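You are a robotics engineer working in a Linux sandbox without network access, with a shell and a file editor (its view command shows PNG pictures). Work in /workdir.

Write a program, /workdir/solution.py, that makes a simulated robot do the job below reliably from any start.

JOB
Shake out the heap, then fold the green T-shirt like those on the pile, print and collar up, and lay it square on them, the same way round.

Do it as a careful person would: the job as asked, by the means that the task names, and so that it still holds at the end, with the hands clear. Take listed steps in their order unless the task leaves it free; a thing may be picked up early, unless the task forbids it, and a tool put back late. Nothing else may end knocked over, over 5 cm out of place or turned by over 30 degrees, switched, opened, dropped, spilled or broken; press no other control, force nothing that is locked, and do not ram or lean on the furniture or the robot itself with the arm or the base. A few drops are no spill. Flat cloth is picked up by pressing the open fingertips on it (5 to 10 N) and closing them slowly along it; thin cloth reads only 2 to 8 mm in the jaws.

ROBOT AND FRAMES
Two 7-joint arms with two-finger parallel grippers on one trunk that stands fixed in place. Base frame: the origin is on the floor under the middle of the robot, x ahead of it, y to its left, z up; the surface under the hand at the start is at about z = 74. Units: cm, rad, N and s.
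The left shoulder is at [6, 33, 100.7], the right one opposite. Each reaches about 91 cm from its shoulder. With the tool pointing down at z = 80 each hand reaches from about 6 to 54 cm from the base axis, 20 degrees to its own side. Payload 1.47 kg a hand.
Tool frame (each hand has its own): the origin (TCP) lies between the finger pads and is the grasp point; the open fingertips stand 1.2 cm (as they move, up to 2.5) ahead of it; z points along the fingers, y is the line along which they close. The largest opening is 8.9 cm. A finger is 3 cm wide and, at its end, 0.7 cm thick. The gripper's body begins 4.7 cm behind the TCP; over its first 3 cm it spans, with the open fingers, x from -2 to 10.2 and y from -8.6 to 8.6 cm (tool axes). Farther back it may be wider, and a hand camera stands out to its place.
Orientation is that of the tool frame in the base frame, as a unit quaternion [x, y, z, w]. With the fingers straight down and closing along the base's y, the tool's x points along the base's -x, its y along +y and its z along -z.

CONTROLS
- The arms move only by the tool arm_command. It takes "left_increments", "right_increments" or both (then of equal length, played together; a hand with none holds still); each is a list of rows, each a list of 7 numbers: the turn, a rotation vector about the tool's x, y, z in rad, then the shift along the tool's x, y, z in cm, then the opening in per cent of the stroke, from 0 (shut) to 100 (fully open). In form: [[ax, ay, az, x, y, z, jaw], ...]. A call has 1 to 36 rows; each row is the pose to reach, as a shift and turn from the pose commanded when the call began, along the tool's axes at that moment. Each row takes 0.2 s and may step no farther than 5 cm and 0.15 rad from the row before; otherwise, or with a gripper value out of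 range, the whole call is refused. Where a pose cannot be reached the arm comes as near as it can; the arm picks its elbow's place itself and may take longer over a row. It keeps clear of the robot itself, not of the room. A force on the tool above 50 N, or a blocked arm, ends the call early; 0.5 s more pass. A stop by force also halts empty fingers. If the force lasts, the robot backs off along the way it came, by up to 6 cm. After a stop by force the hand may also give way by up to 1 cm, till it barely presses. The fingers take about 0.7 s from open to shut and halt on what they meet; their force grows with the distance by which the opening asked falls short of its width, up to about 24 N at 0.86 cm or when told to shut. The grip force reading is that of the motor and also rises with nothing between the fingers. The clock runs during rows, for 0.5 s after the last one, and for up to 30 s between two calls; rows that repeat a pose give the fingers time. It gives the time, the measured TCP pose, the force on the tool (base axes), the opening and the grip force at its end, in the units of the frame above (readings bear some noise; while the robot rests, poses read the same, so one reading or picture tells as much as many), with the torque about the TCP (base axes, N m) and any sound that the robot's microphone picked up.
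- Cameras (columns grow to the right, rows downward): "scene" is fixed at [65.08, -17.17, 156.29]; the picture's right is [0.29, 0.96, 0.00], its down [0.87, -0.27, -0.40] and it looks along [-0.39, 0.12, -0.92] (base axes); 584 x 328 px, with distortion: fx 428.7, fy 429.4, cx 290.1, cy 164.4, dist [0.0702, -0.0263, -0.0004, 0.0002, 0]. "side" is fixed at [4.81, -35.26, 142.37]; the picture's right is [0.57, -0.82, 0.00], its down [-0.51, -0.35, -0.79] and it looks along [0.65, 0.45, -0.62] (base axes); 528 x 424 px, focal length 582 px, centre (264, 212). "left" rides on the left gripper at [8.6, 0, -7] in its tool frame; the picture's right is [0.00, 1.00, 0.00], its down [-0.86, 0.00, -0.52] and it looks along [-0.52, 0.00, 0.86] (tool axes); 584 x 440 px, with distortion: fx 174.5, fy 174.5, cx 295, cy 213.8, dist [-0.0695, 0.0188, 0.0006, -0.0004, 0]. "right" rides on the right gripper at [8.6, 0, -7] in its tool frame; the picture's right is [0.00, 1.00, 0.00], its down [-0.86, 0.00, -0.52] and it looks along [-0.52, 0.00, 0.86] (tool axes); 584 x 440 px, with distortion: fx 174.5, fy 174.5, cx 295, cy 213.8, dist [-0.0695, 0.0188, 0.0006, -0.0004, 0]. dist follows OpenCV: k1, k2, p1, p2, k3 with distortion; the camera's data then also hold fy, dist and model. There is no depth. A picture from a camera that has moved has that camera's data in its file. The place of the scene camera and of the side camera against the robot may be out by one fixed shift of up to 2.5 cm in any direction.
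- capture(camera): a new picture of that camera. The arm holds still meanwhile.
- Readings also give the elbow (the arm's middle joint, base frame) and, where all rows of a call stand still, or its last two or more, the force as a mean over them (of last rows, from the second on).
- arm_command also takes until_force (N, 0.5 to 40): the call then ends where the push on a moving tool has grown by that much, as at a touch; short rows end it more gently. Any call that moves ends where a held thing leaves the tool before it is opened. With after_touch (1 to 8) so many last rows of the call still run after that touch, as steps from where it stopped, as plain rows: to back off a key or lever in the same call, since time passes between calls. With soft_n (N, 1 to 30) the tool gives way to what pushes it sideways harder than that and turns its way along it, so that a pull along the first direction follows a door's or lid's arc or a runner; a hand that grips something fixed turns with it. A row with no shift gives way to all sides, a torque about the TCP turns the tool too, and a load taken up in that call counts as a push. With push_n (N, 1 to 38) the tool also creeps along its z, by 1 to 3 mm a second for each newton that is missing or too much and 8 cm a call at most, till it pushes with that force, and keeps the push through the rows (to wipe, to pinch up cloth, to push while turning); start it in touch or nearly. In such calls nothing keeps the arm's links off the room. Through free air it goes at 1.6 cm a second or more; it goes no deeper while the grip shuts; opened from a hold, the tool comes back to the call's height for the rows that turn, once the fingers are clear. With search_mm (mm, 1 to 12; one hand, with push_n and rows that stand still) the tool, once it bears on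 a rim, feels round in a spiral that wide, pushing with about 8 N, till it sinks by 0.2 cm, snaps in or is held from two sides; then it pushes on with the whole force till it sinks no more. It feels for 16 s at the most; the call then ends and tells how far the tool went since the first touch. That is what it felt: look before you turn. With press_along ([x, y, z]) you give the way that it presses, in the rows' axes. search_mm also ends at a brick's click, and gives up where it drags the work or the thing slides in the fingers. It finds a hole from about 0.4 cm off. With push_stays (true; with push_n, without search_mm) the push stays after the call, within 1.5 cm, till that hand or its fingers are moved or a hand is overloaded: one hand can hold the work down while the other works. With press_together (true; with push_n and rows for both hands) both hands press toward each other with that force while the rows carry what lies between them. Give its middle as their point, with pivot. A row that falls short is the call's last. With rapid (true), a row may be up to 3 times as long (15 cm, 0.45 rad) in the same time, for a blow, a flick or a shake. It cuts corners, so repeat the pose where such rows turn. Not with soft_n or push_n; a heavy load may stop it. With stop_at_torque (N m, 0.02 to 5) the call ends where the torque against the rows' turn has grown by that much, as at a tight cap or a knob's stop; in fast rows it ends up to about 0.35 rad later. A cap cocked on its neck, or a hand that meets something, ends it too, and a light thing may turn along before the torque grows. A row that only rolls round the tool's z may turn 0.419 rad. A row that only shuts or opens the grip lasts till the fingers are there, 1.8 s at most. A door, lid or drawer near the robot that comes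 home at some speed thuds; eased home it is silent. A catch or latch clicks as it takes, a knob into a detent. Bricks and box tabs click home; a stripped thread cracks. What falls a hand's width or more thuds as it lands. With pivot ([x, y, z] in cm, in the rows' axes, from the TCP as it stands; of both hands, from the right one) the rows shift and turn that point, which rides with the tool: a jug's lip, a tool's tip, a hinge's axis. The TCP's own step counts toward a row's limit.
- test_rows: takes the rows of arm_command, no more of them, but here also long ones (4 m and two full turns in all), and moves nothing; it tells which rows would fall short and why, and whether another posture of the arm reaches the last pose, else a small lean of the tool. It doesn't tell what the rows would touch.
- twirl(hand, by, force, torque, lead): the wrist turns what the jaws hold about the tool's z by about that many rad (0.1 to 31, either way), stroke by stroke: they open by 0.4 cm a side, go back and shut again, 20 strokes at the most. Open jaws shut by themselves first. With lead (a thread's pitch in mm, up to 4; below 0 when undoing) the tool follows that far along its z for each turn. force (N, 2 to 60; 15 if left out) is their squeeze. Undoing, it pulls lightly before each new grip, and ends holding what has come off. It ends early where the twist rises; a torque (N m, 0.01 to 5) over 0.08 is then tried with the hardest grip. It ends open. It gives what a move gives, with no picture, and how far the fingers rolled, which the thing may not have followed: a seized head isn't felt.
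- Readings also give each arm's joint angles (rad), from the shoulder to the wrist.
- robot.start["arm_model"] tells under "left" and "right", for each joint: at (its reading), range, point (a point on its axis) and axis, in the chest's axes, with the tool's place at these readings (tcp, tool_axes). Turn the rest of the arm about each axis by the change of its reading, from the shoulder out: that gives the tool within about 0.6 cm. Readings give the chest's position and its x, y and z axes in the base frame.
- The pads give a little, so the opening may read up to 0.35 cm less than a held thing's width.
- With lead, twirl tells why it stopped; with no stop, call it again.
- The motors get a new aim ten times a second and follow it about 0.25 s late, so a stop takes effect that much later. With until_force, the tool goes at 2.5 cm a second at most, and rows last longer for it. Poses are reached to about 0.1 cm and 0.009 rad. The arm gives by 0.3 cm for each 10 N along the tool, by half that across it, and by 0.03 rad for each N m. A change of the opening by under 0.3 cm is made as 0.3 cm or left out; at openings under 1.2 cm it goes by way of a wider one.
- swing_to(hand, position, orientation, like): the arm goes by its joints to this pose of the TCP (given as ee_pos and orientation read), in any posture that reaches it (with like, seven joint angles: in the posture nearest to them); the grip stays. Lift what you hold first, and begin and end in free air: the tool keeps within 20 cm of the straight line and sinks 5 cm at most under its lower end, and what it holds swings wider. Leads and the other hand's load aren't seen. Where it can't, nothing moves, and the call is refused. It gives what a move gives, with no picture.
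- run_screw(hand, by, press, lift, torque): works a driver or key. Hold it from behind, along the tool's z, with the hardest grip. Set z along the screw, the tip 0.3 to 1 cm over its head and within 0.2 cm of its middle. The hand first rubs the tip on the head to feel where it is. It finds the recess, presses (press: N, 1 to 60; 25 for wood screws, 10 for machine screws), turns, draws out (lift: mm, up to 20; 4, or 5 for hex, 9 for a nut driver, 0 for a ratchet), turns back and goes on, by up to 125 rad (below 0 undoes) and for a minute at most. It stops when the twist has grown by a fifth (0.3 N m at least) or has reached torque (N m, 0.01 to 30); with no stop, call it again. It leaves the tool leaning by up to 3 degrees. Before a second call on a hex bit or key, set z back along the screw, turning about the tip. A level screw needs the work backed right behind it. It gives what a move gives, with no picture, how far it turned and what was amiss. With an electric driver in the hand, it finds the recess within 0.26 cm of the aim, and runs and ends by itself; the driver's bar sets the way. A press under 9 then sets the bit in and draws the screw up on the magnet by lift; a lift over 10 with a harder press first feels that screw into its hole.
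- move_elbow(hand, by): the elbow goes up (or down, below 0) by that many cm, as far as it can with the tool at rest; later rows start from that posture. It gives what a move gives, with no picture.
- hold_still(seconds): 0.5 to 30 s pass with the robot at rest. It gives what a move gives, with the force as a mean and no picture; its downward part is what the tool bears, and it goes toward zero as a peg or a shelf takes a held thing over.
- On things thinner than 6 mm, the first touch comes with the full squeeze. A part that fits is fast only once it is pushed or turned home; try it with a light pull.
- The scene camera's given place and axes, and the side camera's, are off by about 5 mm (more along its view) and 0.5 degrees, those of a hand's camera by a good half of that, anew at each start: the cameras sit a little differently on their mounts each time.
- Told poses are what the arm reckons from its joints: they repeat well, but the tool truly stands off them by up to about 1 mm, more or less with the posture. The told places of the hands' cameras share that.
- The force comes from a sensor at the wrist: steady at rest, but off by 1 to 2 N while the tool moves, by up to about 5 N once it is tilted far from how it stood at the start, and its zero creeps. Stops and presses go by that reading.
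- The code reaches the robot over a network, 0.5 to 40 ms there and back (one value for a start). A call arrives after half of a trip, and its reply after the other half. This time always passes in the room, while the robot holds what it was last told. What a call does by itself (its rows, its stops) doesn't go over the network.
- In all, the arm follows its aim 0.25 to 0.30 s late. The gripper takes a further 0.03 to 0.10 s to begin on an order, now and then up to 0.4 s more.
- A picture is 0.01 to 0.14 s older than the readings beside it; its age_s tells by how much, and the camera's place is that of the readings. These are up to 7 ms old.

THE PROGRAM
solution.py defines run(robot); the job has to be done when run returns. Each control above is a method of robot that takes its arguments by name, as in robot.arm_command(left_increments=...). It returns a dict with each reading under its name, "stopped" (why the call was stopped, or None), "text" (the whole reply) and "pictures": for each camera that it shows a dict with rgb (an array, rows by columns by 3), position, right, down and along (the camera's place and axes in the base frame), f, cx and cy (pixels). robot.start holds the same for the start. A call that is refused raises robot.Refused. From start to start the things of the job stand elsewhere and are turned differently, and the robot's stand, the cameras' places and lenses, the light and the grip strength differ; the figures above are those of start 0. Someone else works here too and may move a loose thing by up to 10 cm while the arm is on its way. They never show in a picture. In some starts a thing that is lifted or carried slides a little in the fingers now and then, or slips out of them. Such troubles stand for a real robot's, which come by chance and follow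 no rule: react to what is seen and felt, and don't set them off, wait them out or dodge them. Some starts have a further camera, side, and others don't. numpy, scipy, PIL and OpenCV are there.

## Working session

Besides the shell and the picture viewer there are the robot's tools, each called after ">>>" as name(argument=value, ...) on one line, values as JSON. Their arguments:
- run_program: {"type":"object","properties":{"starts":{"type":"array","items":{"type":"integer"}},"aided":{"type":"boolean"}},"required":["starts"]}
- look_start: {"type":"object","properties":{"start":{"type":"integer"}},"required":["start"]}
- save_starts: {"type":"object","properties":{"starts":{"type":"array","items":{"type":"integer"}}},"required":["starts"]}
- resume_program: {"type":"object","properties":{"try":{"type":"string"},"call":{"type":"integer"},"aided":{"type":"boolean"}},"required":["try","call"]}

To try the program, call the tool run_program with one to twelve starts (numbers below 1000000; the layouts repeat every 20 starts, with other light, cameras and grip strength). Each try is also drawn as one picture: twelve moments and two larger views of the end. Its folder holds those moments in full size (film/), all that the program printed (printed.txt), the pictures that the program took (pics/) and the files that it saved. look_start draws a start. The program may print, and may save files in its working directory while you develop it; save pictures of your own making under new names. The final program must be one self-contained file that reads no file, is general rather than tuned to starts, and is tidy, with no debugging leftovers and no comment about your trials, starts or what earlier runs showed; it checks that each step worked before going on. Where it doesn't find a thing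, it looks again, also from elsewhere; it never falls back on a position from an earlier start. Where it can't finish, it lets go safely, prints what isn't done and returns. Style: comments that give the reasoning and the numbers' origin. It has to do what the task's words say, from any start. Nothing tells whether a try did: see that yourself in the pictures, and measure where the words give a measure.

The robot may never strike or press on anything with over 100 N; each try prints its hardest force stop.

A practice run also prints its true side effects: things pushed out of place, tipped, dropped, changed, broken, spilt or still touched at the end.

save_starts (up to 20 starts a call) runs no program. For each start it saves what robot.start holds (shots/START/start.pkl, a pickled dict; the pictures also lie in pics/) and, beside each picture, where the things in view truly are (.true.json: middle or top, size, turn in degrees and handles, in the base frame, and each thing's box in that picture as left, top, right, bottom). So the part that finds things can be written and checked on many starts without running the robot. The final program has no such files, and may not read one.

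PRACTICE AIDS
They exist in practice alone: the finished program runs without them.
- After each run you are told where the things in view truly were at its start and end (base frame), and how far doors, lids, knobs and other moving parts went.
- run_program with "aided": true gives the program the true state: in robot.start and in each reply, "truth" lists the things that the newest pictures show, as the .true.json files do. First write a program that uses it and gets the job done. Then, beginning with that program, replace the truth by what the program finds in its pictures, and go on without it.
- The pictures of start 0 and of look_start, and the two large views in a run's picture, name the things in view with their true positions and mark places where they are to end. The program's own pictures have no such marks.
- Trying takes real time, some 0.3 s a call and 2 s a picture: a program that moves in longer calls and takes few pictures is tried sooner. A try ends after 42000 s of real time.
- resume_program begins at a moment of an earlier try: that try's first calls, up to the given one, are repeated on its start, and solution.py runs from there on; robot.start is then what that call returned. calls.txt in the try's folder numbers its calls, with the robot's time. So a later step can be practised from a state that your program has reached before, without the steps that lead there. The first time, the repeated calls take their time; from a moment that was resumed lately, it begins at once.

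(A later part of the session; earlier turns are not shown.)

View /workdir/view/all_scene.jpg

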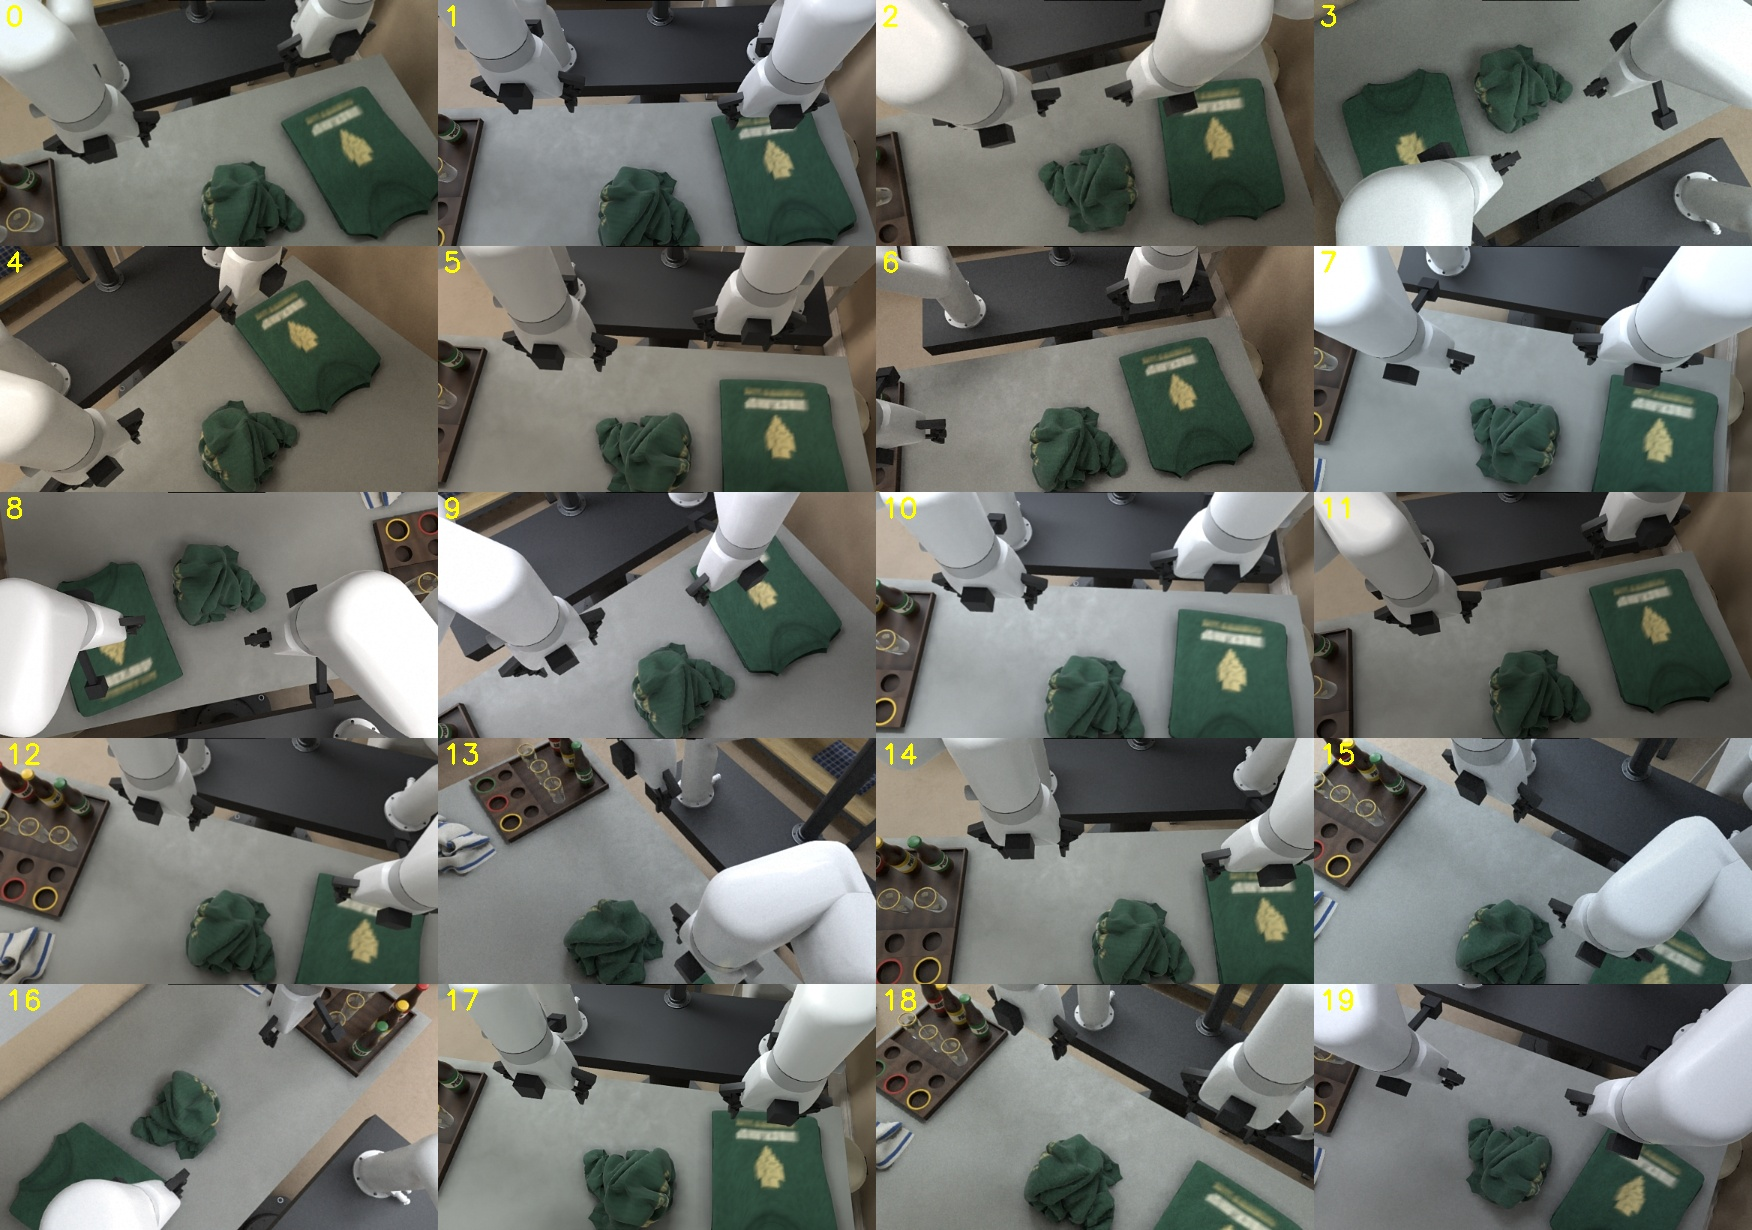

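View /workdir/view/all_left.jpg

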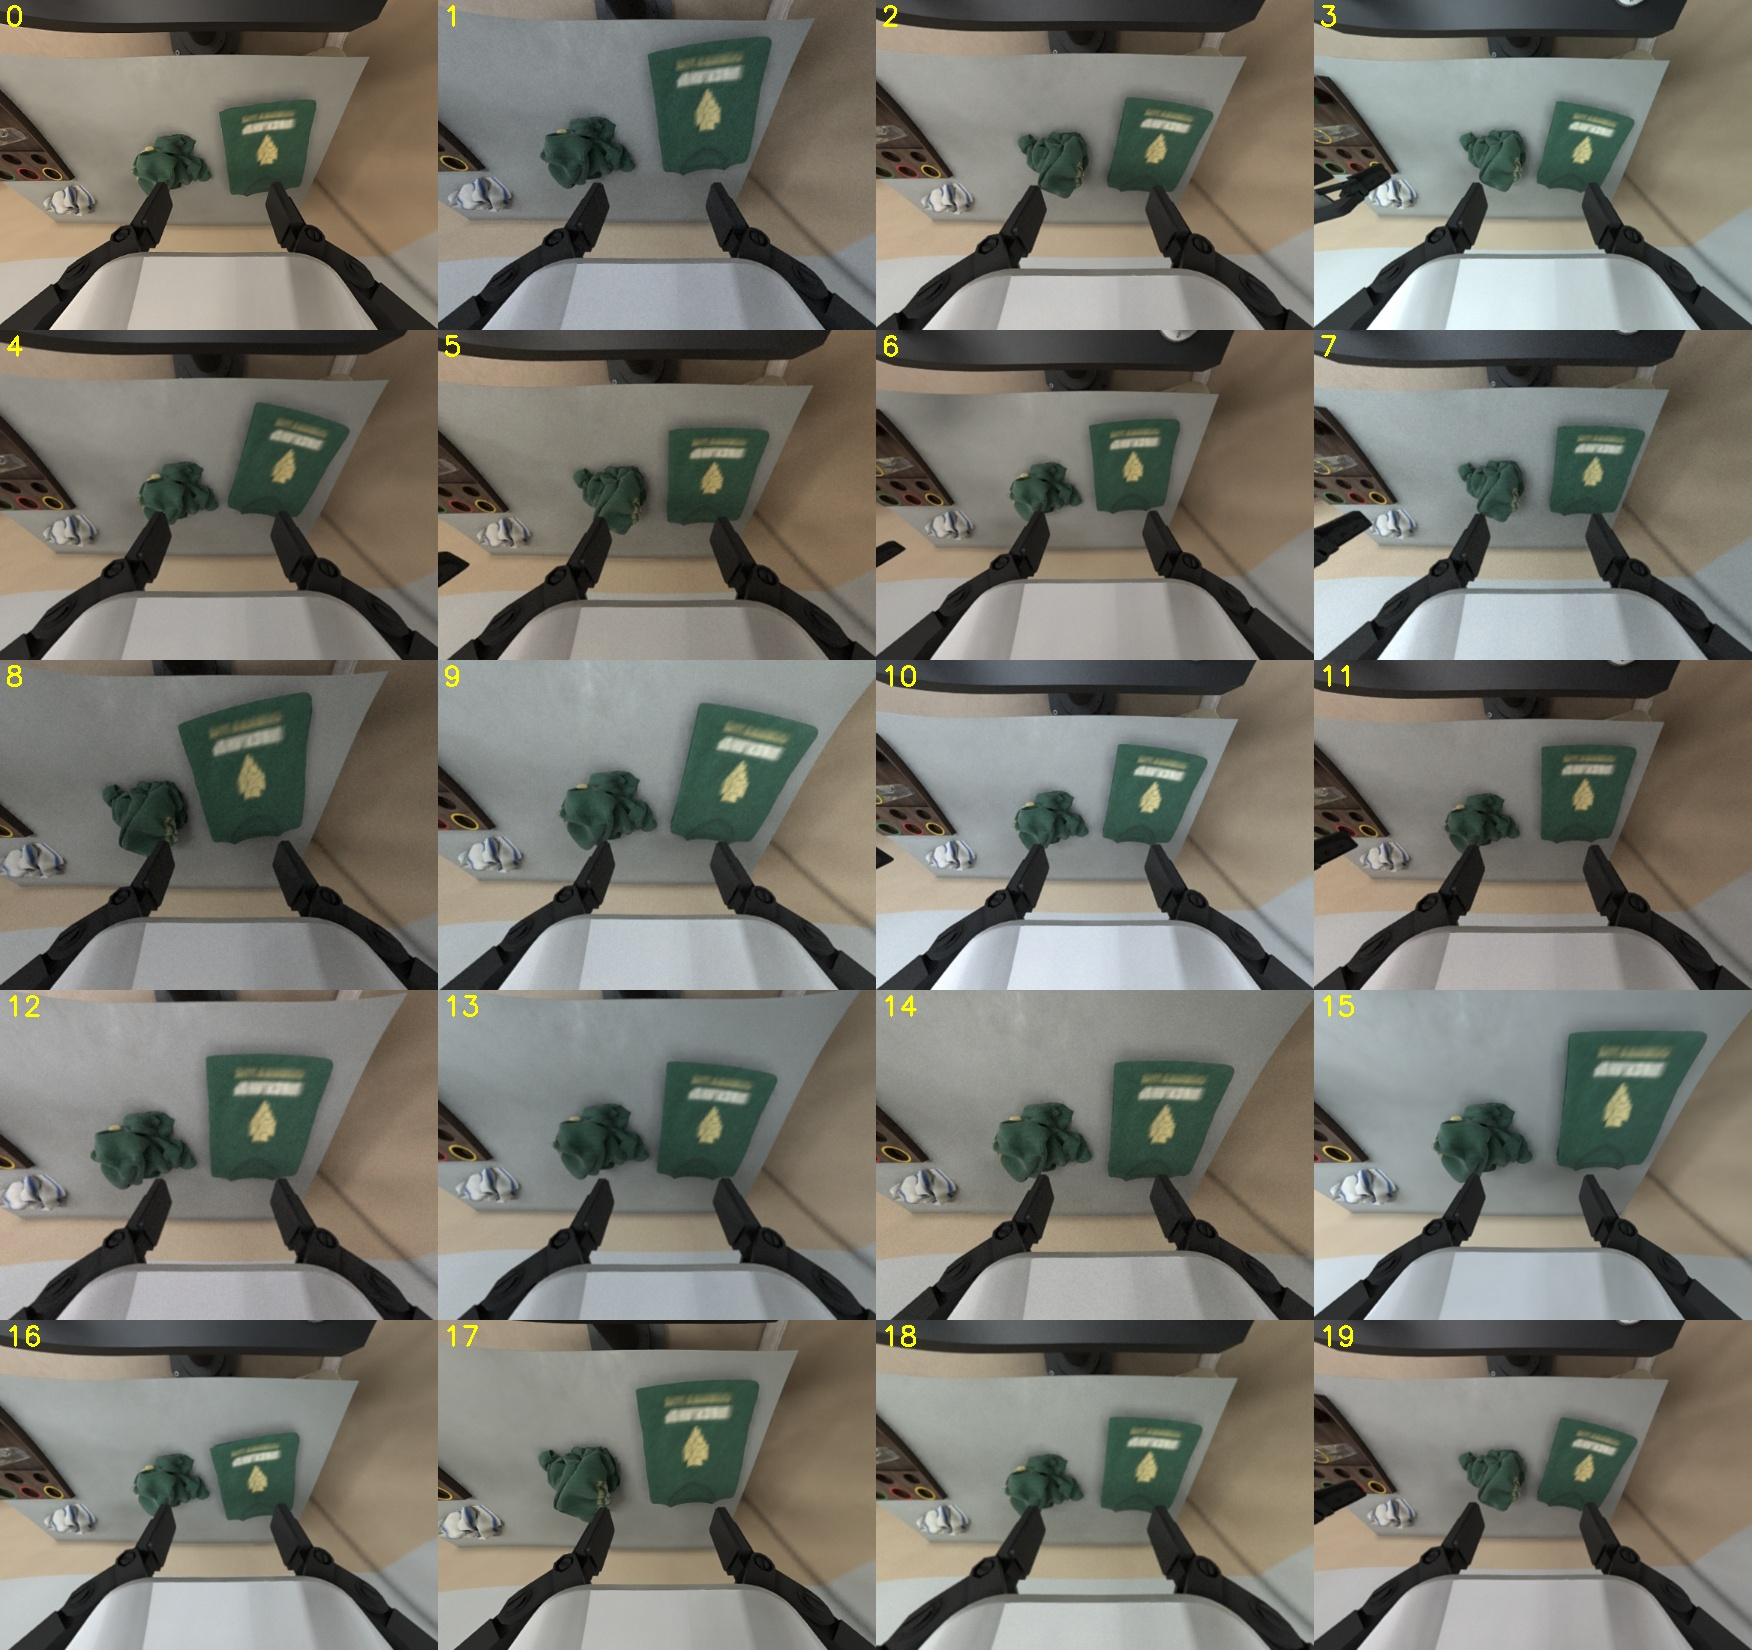

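```bash
cd /workdir; cat > dev/geo.py <<'E'
import numpy as np, cv2, json, pickle
def project(p, P):
    P=np.asarray(P,float); d=P-np.asarray(p['position'])
    x=d@np.asarray(p['right']); y=d@np.asarray(p['down']); z=d@np.asarray(p['along'])
    zz=np.maximum(z,1e-3); a=x/zz; b=y/zz
    k=p.get('dist'); ok=z>1
    if k is not None:
        k1,k2,p1,p2,k3=k; r2=a*a+b*b
        ok&=r2<(6.5 if p['f']<250 else 1.3)
        s=1+k1*r2+k2*r2**2+k3*r2**3
        a,b=a*s+2*p1*a*b+p2*(r2+2*a*a), b*s+p1*(r2+2*b*b)+2*p2*a*b
    u=p['f']*a+p['cx']; v=p.get('fy',p['f'])*b+p['cy']
    return np.stack([np.where(ok,u,-1e4),np.where(ok,v,-1e4)],-1)
def ortho(p,z=74,x=(10,95),y=(-90,60),s=6):
    X,Y=np.meshgrid(x[1]-(np.arange(int((x[1]-x[0])*s))+.5)/s, y[1]-(np.arange(int((y[1]-y[0])*s))+.5)/s,indexing='ij')
    uv=project(p,np.stack([X,Y,np.full_like(X,z)],-1)).astype(np.float32)
    return cv2.remap(p['rgb'],uv[...,0],uv[...,1],cv2.INTER_CUBIC)
def grid(im,x=(10,95),y=(-90,60),s=6):
    im=im.copy()
    for v in range(int(np.ceil(x[0]/10))*10,int(x[1])+1,10):
        r=int((x[1]-v)*s); ov=im.copy(); cv2.line(ov,(0,r),(im.shape[1],r),(255,255,0),1); im=cv2.addWeighted(ov,.35,im,.65,0); cv2.putText(im,str(v),(2,r-2),0,.4,(255,255,0),1)
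    for v in range(int(np.ceil(y[0]/10))*10,int(y[1])+1,10):
        c=int((y[1]-v)*s); ov=im.copy(); cv2.line(ov,(c,0),(c,im.shape[0]),(255,255,0),1); im=cv2.addWeighted(ov,.35,im,.65,0); cv2.putText(im,str(v),(c+2,12),0,.4,(255,255,0),1)
    return im
def load(png):
    p=json.load(open(png[:-4]+'.json')); p['rgb']=cv2.imread(png)[:,:,::-1].copy(); return p
def save(name,rgb): cv2.imwrite(name,rgb[:,:,::-1])
E
python3 -c "
import sys; sys.path.insert(0,'dev')
from geo import *
d=pickle.load(open('shots/16/start.pkl','rb'))
d2=pickle.load(open('shots/6/start.pkl','rb'))
save('view/a.jpg',np.vstack([grid(ortho(d2['pictures']['left'])),grid(ortho(d['pictures']['right']))]))
d=pickle.load(open('shots/15/start.pkl','rb'))
d2=pickle.load(open('shots/6/start.pkl','rb'))
k=dict(x=(25,75),y=(5,50),s=14)
save('view/b.jpg',np.hstack([grid(ortho(d['pictures']['left'],77.9,**k),**k),grid(ortho(d2['pictures']['scene'],77.9,**k),**k)]))
"
```

```text
(no output)
```

View /workdir/view/a.jpg

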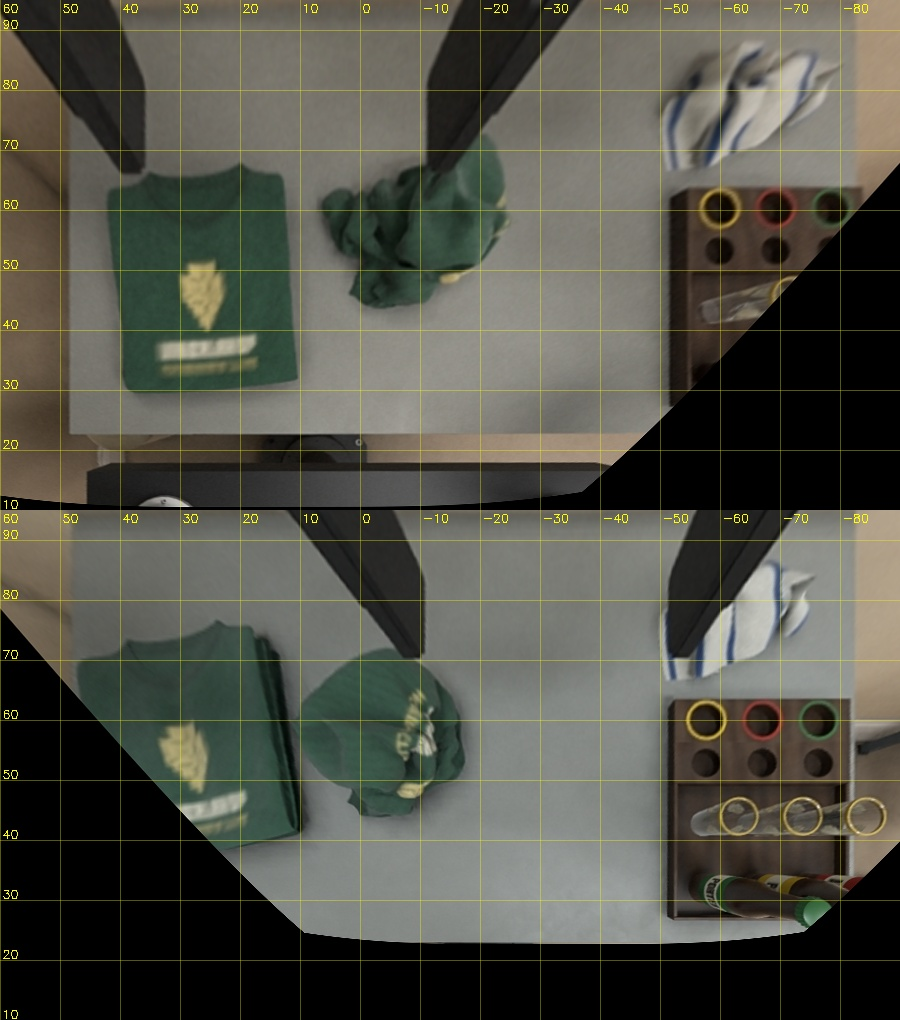

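View /workdir/view/b.jpg

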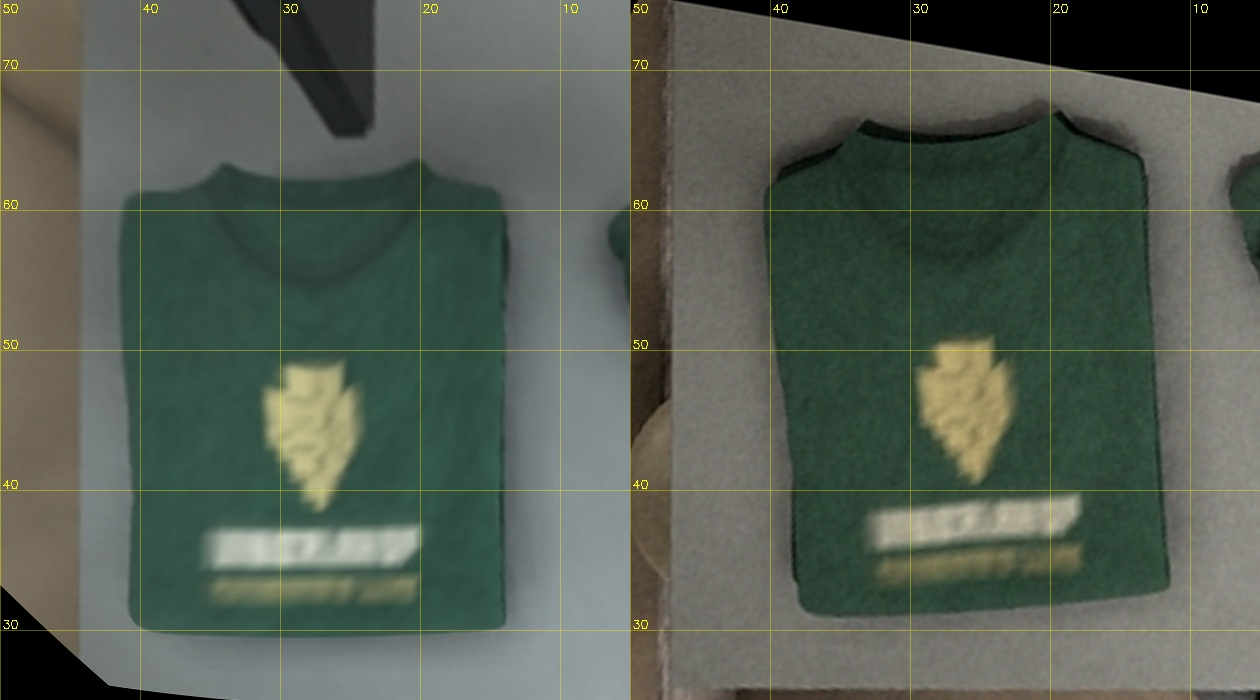

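```bash
cd /workdir; cat > solution.py <<'E'
import time, numpy as np
from scipy.spatial.transform import Rotation as Rot, Slerp

class Bot:
    def __init__(s, robot):
        s.r=robot; s.last=robot.start; s.jaw={h:100. for h in ('left','right')}
        for h in s.jaw: s.jaw[h]=100. if s.last[h+'_grip_width']>4 else 0.
    def pose(s,h): return np.array(s.last[h+'_ee_pos'],float), Rot.from_quat(s.last[h+'_orientation'])
    def move(s, step=4.0, hold=0, **kw):
        tg={h:kw.pop(h) for h in ('left','right') if h in kw}
        n=1; P={}
        for h,(p,R,j) in tg.items():
            p0,R0=s.pose(h); p=p0 if p is None else np.array(p,float); R=R0 if R is None else R
            P[h]=(p0,R0,p,R,j); n=max(n,int(np.ceil(np.linalg.norm(p-p0)/step)),int(np.ceil((R0.inv()*R).magnitude()/0.13)))
        n=max(n,kw.pop('n',1))
        rows={}
        for h,(p0,R0,p,R,j) in P.items():
            rv=(R0.inv()*R).as_rotvec(); d=R0.inv().apply(p-p0); j0=s.jaw[h]; j=j0 if j is None else j
            rows[h+'_increments']=[[*map(float,rv*t),*map(float,d*t),float(j0+(j-j0)*t)] for t in list(np.arange(1,n+1)/n)+[1]*hold]
            s.jaw[h]=j
        t0=time.time(); s.last=s.r.arm_command(**rows,**kw)
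        L=s.last
        print('move',n,'real %.1f'%(time.time()-t0),'t',L['t'],L['stopped'],[(L[h+'_ee_pos'],L[h+'_ft_force'],L[h+'_grip_width']) for h in tg],list(L.get('pictures',{})))
    def cap(s,c):
        t0=time.time(); r=s.r.capture(camera=c); print('cap',c,'%.1f'%(time.time()-t0),list(r), [t for t in r.get('truth',{}).get('things',[]) if t['name']=='green t-shirt'] if isinstance(r.get('truth'),dict) else r.get('truth')); return r
def down(yaw=0,pitch=0):
    return Rot.from_euler('z',yaw,degrees=True)*Rot.from_euler('y',-pitch,degrees=True)*Rot.from_quat([0,1,0,0])
def run(robot):
    b=Bot(robot)
    print(robot.start.get('truth')); print([m for m in dir(robot) if not m.startswith('_')])
    for d in (15,20,25,30,35):
        print(d,robot.test_rows(right_increments=[[0,0,0,-d,0,28,100]])['text'])
    b.move(left=([35,35,110],down(),None),right=([54,-8,95],down(),None))
    print(b.last['text'])
    b.move(right=([54,-8,83],None,None))
    b.move(right=(None,None,0),n=5,hold=2)
    b.cap('side')
    b.move(right=([50,-15,115],None,None))
    b.cap('side')
    b.move(right=([50,-15,150],down(0,90),None))
    b.move(left=([35,30,115],down(-70,60),None))
    for c in ('scene','side','left','right'): b.cap(c)
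    print(b.last['text'])
E
```

```text
(no output)
```

>>> run_program(starts=[0], aided=true)

```text
start 0: the program ran to its end; ended at 20 s after 17 calls; force stops 0; side effects: club tee is still touched; picture: runs/002_start0/film.png
truly, at the start (base frame, cm): green t-shirt middle [54.6, -7.7, 78.4], its own corners (two of the hem, then the upper outer ends) [[64.0, -6.9, 74.4], [53.6, -9.6, 74.2], [62.7, 4.8, 75.2], [61.5, -13.7, 74.1]], the middle of its top edge [43.7, -4.6, 74.5], 12% lying open; folded green t-shirt middle [51.6, 26.1, 76.9], turned -82.0 degrees; folded green t-shirt middle [53.0, 27.5, 74.9], turned -84.0 degrees; green capped bottle middle [32.0, -56.6, 82.8], turned -90.0 degrees; tasting glass middle [42.5, -56.6, 78.3], turned -90.0 degrees
truly, at the end (base frame, cm): green t-shirt middle [55.6, -16.1, 137.7], its own corners (two of the hem, then the upper outer ends) [[61.1, -9.4, 137.0], [60.3, -14.7, 141.1], [64.8, -13.2, 123.2], [48.5, -22.5, 116.4]], the middle of its top edge [60.8, -12.7, 119.6], 8% lying open; folded green t-shirt middle [51.6, 26.1, 76.9], turned -82.0 degrees; folded green t-shirt middle [53.0, 27.5, 74.9], turned -84.0 degrees
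.6, 37.2, 2.0], 'yaw': -82.0, 'tilt': 0, 'foot_top_z': [76.0, 77.9]}, {'name': 'folded green t-shirt', 'centre': [53.0, 27.5, 74.9], 'size': [28.6, 37.2, 2.0], 'yaw': -84.0, 'tilt': 0, 'foot_top_z': [73.6, 76.2]}]
cap left 2.0 ['stopped', 'text', 'taken', 'truth', 'pictures'] [{'name': 'green t-shirt', 'centre': [55.6, -16.1, 137.7], 'corners': [[47.1, -15.0, 151.4], [51.1, -27.2, 128.8], [64.5, -18.2, 143.7], [58.0, -5.9, 144.6]], 'top_z': 155.7, 'own_corners': [[61.2, -9.4, 137.0], [60.3, -14.7, 141.1], [64.8, -13.2, 123.2], [48.5, -22.5, 116.4]], 'lies_open': 0.08, 'neck': [60.8, -12.7, 119.6]}, {'name': 'folded green t-shirt', 'centre': [51.6, 26.1, 76.9], 'size': [28.6, 37.2, 2.0], 'yaw': -82.0, 'tilt': 0, 'foot_top_z': [76.0, 77.9]}, {'name': 'folded green t-shirt', 'centre': [53.0, 27.5, 74.9], 'size': [28.6, 37.2, 2.0], 'yaw': -84.0, 'tilt': 0, 'foot_top_z': [73.6, 76.2]}]
cap right 2.5 ['stopped', 'text', 'taken', 'truth', 'pictures'] [{'name': 'green t-shirt', 'centre': [55.6, -16.1, 137.7], 'corners': [[47.1, -15.0, 151.4], [51.1, -27.2, 128.8], [64.5, -18.2, 143.7], [58.1, -5.9, 144.6]], 'top_z': 155.7, 'own_corners': [[61.1, -9.4, 137.0], [60.3, -14.7, 141.1], [64.8, -13.2, 123.2], [48.5, -22.5, 116.4]], 'lies_open': 0.08, 'neck': [60.8, -12.7, 119.6]}, {'name': 'folded green t-shirt', 'centre': [51.6, 26.1, 76.9], 'size': [28.6, 37.2, 2.0], 'yaw': -82.0, 'tilt': 0, 'foot_top_z': [76.0, 77.9]}, {'name': 'folded green t-shirt', 'centre': [53.0, 27.5, 74.9], 'size': [28.6, 37.2, 2.0], 'yaw': -84.0, 'tilt': 0, 'foot_top_z': [73.6, 76.2]}]
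t: 19.8
left_ee_pos: [34.96, 30.53, 114.63]
left_orientation: [0.465, 0.752, -0.266, 0.384]
left_ft_force: [-0.8, 0.0, 0.5]
left_torque: [0.0, 0.0, 0.03]
left_grip_width: 8.88
left_grip_force: 0.1
left_joint angles: [3.054, -2.019, 0.562, 2.311, -1.248, 2.644, -2.669]
left_elbow: [33.99, 38.21, 91.99]
left hand out of reach, approached as far as the arm can: row 13 (row 13: joint 1, 2 at its end (1 is at the shoulder); short by 0.5 cm and 0.122 rad)
right_ee_pos: [49.93, -15.07, 149.98]
right_orientation: [0.001, 0.708, 0.0, 0.706]
right_ft_force: [0.0, 0.4, -1.7]
right_torque: [0.01, 0.03, -0.04]
right_grip_width: 1.16
right_grip_force: 22.4
right_joint angles: [1.504, -0.586, -0.476, 1.724, -1.614, 1.042, -1.998]
right_elbow: [7.6, -45.39, 127.69]
left joints allow a turn about the tool's z of: [0.349, -5.585]
chest position: [-0.02, 0.0, 100.69]
chest axes: [[1.0, 0.0, 0.0], [0.0, 1.0, 0.0], [0.0, 0.0, 1.0]]
```

```bash
cd /workdir; ls -R runs | head -60; cat runs/002_start0/calls.txt; cut -c1-330 runs/002_start0/printed.txt | head -70
```

```text
runs:
002_start0

runs/002_start0:
calls.txt
film
film.png
pics
printed.txt
solution.py

runs/002_start0/film:
00_0s.png
01_0s.png
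02_9s.png
03_9s.png
04_14s.png
05_14s.png
06_20s.png
07_20s.png
08_20s.png
09_20s.png
10_20s.png
11_20s.png

runs/002_start0/pics:
000_left.json
000_left.png
000_right.json
000_right.png
000_scene.json
000_scene.png
000_side.json
000_side.png
010_side.json
010_side.png
012_side.json
012_side.png
017_scene.json
017_scene.png
018_side.json
018_side.png
019_left.json
019_left.png
020_right.json
020_right.png
1 0.1 s test_rows
2 0.1 s test_rows
3 0.1 s test_rows
4 0.1 s test_rows
5 0.1 s test_rows
6 2.8 s arm_command
7 3.9 s arm_command
8 8.8 s arm_command
9 8.8 s capture
10 11.2 s arm_command
11 11.2 s capture
12 14.3 s arm_command
13 19.8 s arm_command
14 19.8 s capture
15 19.8 s capture
16 19.8 s capture
17 19.8 s capture
[{'name': 'green t-shirt', 'centre': [54.6, -7.7, 78.4], 'corners': [[43.7, -0.6, 75.0], [48.3, -15.3, 80.1], [63.7, -14.8, 74.3], [61.2, 6.8, 74.7]], 'top_z': 88.4, 'own_corners': [[64.0, -6.9, 74.4], [53.6, -9.6, 74.2], [62.7, 4.8, 75.2], [61.5, -13.7, 74.1]], 'lies_open': 0.12, 'neck': [43.7, -4.6, 74.5]}, {'name': 'folded gr
['Refused', 'start']
15 every row is in reach
20 every row is in reach
25 every row is in reach
30 every row is in reach
35 every row is in reach
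move 7 real 7.3 t 2.8 None [([35.01, 34.87, 110.09], [-0.2, 0.2, 0.2], 8.88), ([53.98, -8.08, 94.98], [0.0, 0.6, -0.3], 8.88)] []
t: 2.8
left_ee_pos: [35.01, 34.87, 110.09]
left_orientation: [0.0, 1.0, 0.0, -0.001]
left_ft_force: [-0.2, 0.2, 0.2]
left_torque: [-0.03, -0.02, 0.0]
left_grip_width: 8.88
left_grip_force: 0.0
left_joint angles: [0.696, -0.744, -0.476, 2.196, -0.316, 1.63, -2.827]
left_elbow: [-4.99, 45.39, 125.41]
right_ee_pos: [53.98, -8.08, 94.98]
right_orientation: [0.0, 1.0, 0.0, 0.001]
right_ft_force: [0.0, 0.6, -0.3]
right_torque: [-0.11, -0.01, 0.0]
right_grip_width: 8.88
right_grip_force: 0.2
right_joint angles: [2.585, -0.621, -1.838, 1.747, -0.628, 1.271, -2.243]
right_elbow: [24.09, -38.29, 123.69]
left joints allow a turn about the tool's z of: [1.396, -6.283]
right joints allow a turn about the tool's z of: [5.585, -1.047]
chest position: [-0.02, 0.0, 100.69]
chest axes: [[1.0, 0.0, 0.0], [0.0, 1.0, 0.0], [0.0, 0.0, 1.0]]
move 3 real 34.6 t 3.9 None [([53.98, -7.95, 83.08], [-0.1, 0.5, 0.6], 8.88)] []
move 5 real 336.1 t 8.8 None [([54.0, -7.98, 83.07], [0.2, 0.3, 0.6], 1.2)] []
cap side 1.9 ['stopped', 'text', 'taken', 'truth', 'pictures'] [{'name': 'green t-shirt', 'centre': [54.4, -8.0, 77.7], 'corners': [[43.4, -0.7, 75.1], [47.5, -15.3, 78.2], [63.7, -14.8, 74.3], [59.7, 7.3, 74.8]], 'top_z': 85.9, 'own_corners': [[64.0, -6.9, 74.3], [53.6, -9.7, 74.2], [61.5, 5.5, 75.2], [61.6, -13.7, 74.1]], 'lie
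move 9 real 152.6 t 11.2 None [([50.05, -14.98, 114.92], [0.0, 0.0, -1.5], 1.16)] []
cap side 1.1 ['stopped', 'text', 'taken', 'truth', 'pictures'] [{'name': 'green t-shirt', 'centre': [51.3, -16.0, 98.8], 'corners': [[41.4, -17.6, 108.4], [52.2, -26.7, 81.7], [63.9, -14.7, 91.8], [55.6, -6.5, 101.9]], 'top_z': 117.7, 'own_corners': [[62.0, -11.9, 92.9], [52.4, -14.4, 98.2], [52.0, -13.2, 82.6], [59.1, -17.2, 78
move 13 real 259.0 t 14.3 None [([49.97, -15.02, 150.02], [0.2, 0.4, -1.1], 1.16)] []
move 13 real 550.0 t 19.8 None [([34.96, 30.53, 114.63], [-0.8, 0.0, 0.5], 8.88)] []
cap scene 1.6 ['stopped', 'text', 'taken', 'truth', 'pictures'] [{'name': 'green t-shirt', 'centre': [55.6, -16.1, 137.7], 'corners': [[47.1, -15.0, 151.4], [51.1, -27.2, 128.8], [64.5, -18.2, 143.7], [58.0, -5.9, 144.6]], 'top_z': 155.7, 'own_corners': [[61.2, -9.4, 137.0], [60.3, -14.7, 141.1], [64.8, -13.2, 123.2], [48.5, -22
cap side 2.2 ['stopped', 'text', 'taken', 'truth', 'pictures'] [{'name': 'green t-shirt', 'centre': [55.6, -16.1, 137.7], 'corners': [[47.1, -15.0, 151.4], [51.1, -27.2, 128.8], [64.5, -18.2, 143.7], [58.0, -5.9, 144.6]], 'top_z': 155.7, 'own_corners': [[61.2, -9.4, 137.0], [60.3, -14.7, 141.1], [64.8, -13.2, 123.2], [48.5, -22.
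cap left 2.0 ['stopped', 'text', 'taken', 'truth', 'pictures'] [{'name': 'green t-shirt', 'centre': [55.6, -16.1, 137.7], 'corners': [[47.1, -15.0, 151.4], [51.1, -27.2, 128.8], [64.5, -18.2, 143.7], [58.0, -5.9, 144.6]], 'top_z': 155.7, 'own_corners': [[61.2, -9.4, 137.0], [60.3, -14.7, 141.1], [64.8, -13.2, 123.2], [48.5, -22.
cap right 2.5 ['stopped', 'text', 'taken', 'truth', 'pictures'] [{'name': 'green t-shirt', 'centre': [55.6, -16.1, 137.7], 'corners': [[47.1, -15.0, 151.4], [51.1, -27.2, 128.8], [64.5, -18.2, 143.7], [58.1, -5.9, 144.6]], 'top_z': 155.7, 'own_corners': [[61.1, -9.4, 137.0], [60.3, -14.7, 141.1], [64.8, -13.2, 123.2], [48.5, -22
t: 19.8
left_ee_pos: [34.96, 30.53, 114.63]
left_orientation: [0.465, 0.752, -0.266, 0.384]
left_ft_force: [-0.8, 0.0, 0.5]
left_torque: [0.0, 0.0, 0.03]
left_grip_width: 8.88
left_grip_force: 0.1
left_joint angles: [3.054, -2.019, 0.562, 2.311, -1.248, 2.644, -2.669]
left_elbow: [33.99, 38.21, 91.99]
left hand out of reach, approached as far as the arm can: row 13 (row 13: joint 1, 2 at its end (1 is at the shoulder); short by 0.5 cm and 0.122 rad)
right_ee_pos: [49.93, -15.07, 149.98]
right_orientation: [0.001, 0.708, 0.0, 0.706]
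right_ft_force: [0.0, 0.4, -1.7]
right_torque: [0.01, 0.03, -0.04]
right_grip_width: 1.16
right_grip_force: 22.4
right_joint angles: [1.504, -0.586, -0.476, 1.724, -1.614, 1.042, -1.998]
right_elbow: [7.6, -45.39, 127.69]
left joints allow a turn about the tool's z of: [0.349, -5.585]
chest position: [-0.02, 0.0, 100.69]
chest axes: [[1.0, 0.0, 0.0], [0.0, 1.0, 0.0], [0.0, 0.0, 1.0]]
```

View /workdir/runs/002_start0/film.png

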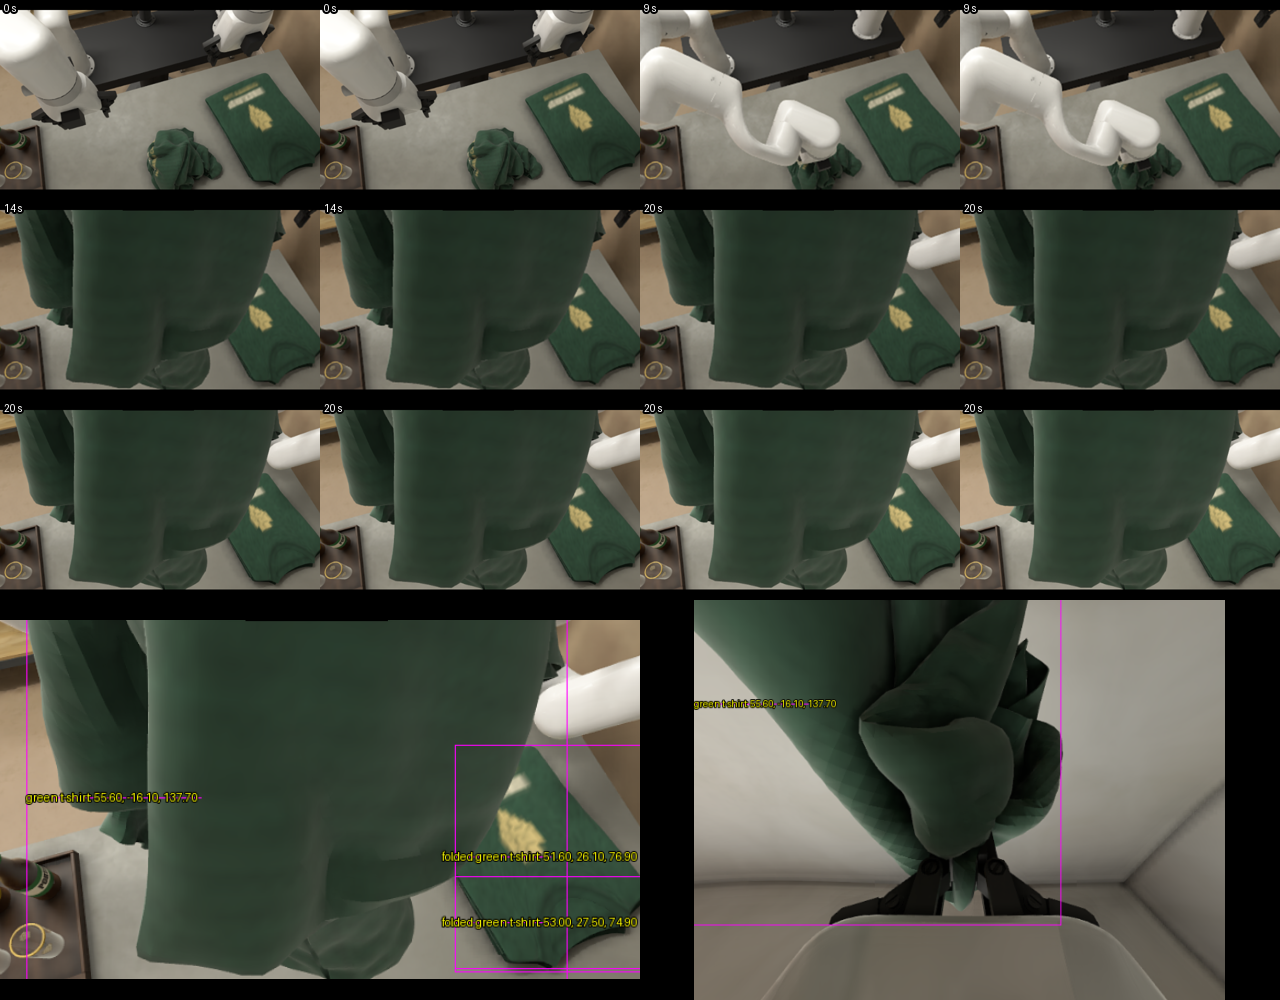

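```bash
cd /workdir; python3 - <<'E'
s=open('solution.py').read()
s=s[:s.index('def run(')]+'''def run(robot):
    import os
    print('T0',time.time(),os.cpu_count())
    b=Bot(robot)
    b.move(left=([48,27,112],down(0,-15),None),right=([35,-30,80],down(),None))
    robot.capture(camera='left')
    b.move(right=([35,-30,73],None,None),until_force=5)
    print(b.last['text'])
    print('T1',time.time())
'''
open('solution.py','w').write(s)
E
```

```text
(no output)
```

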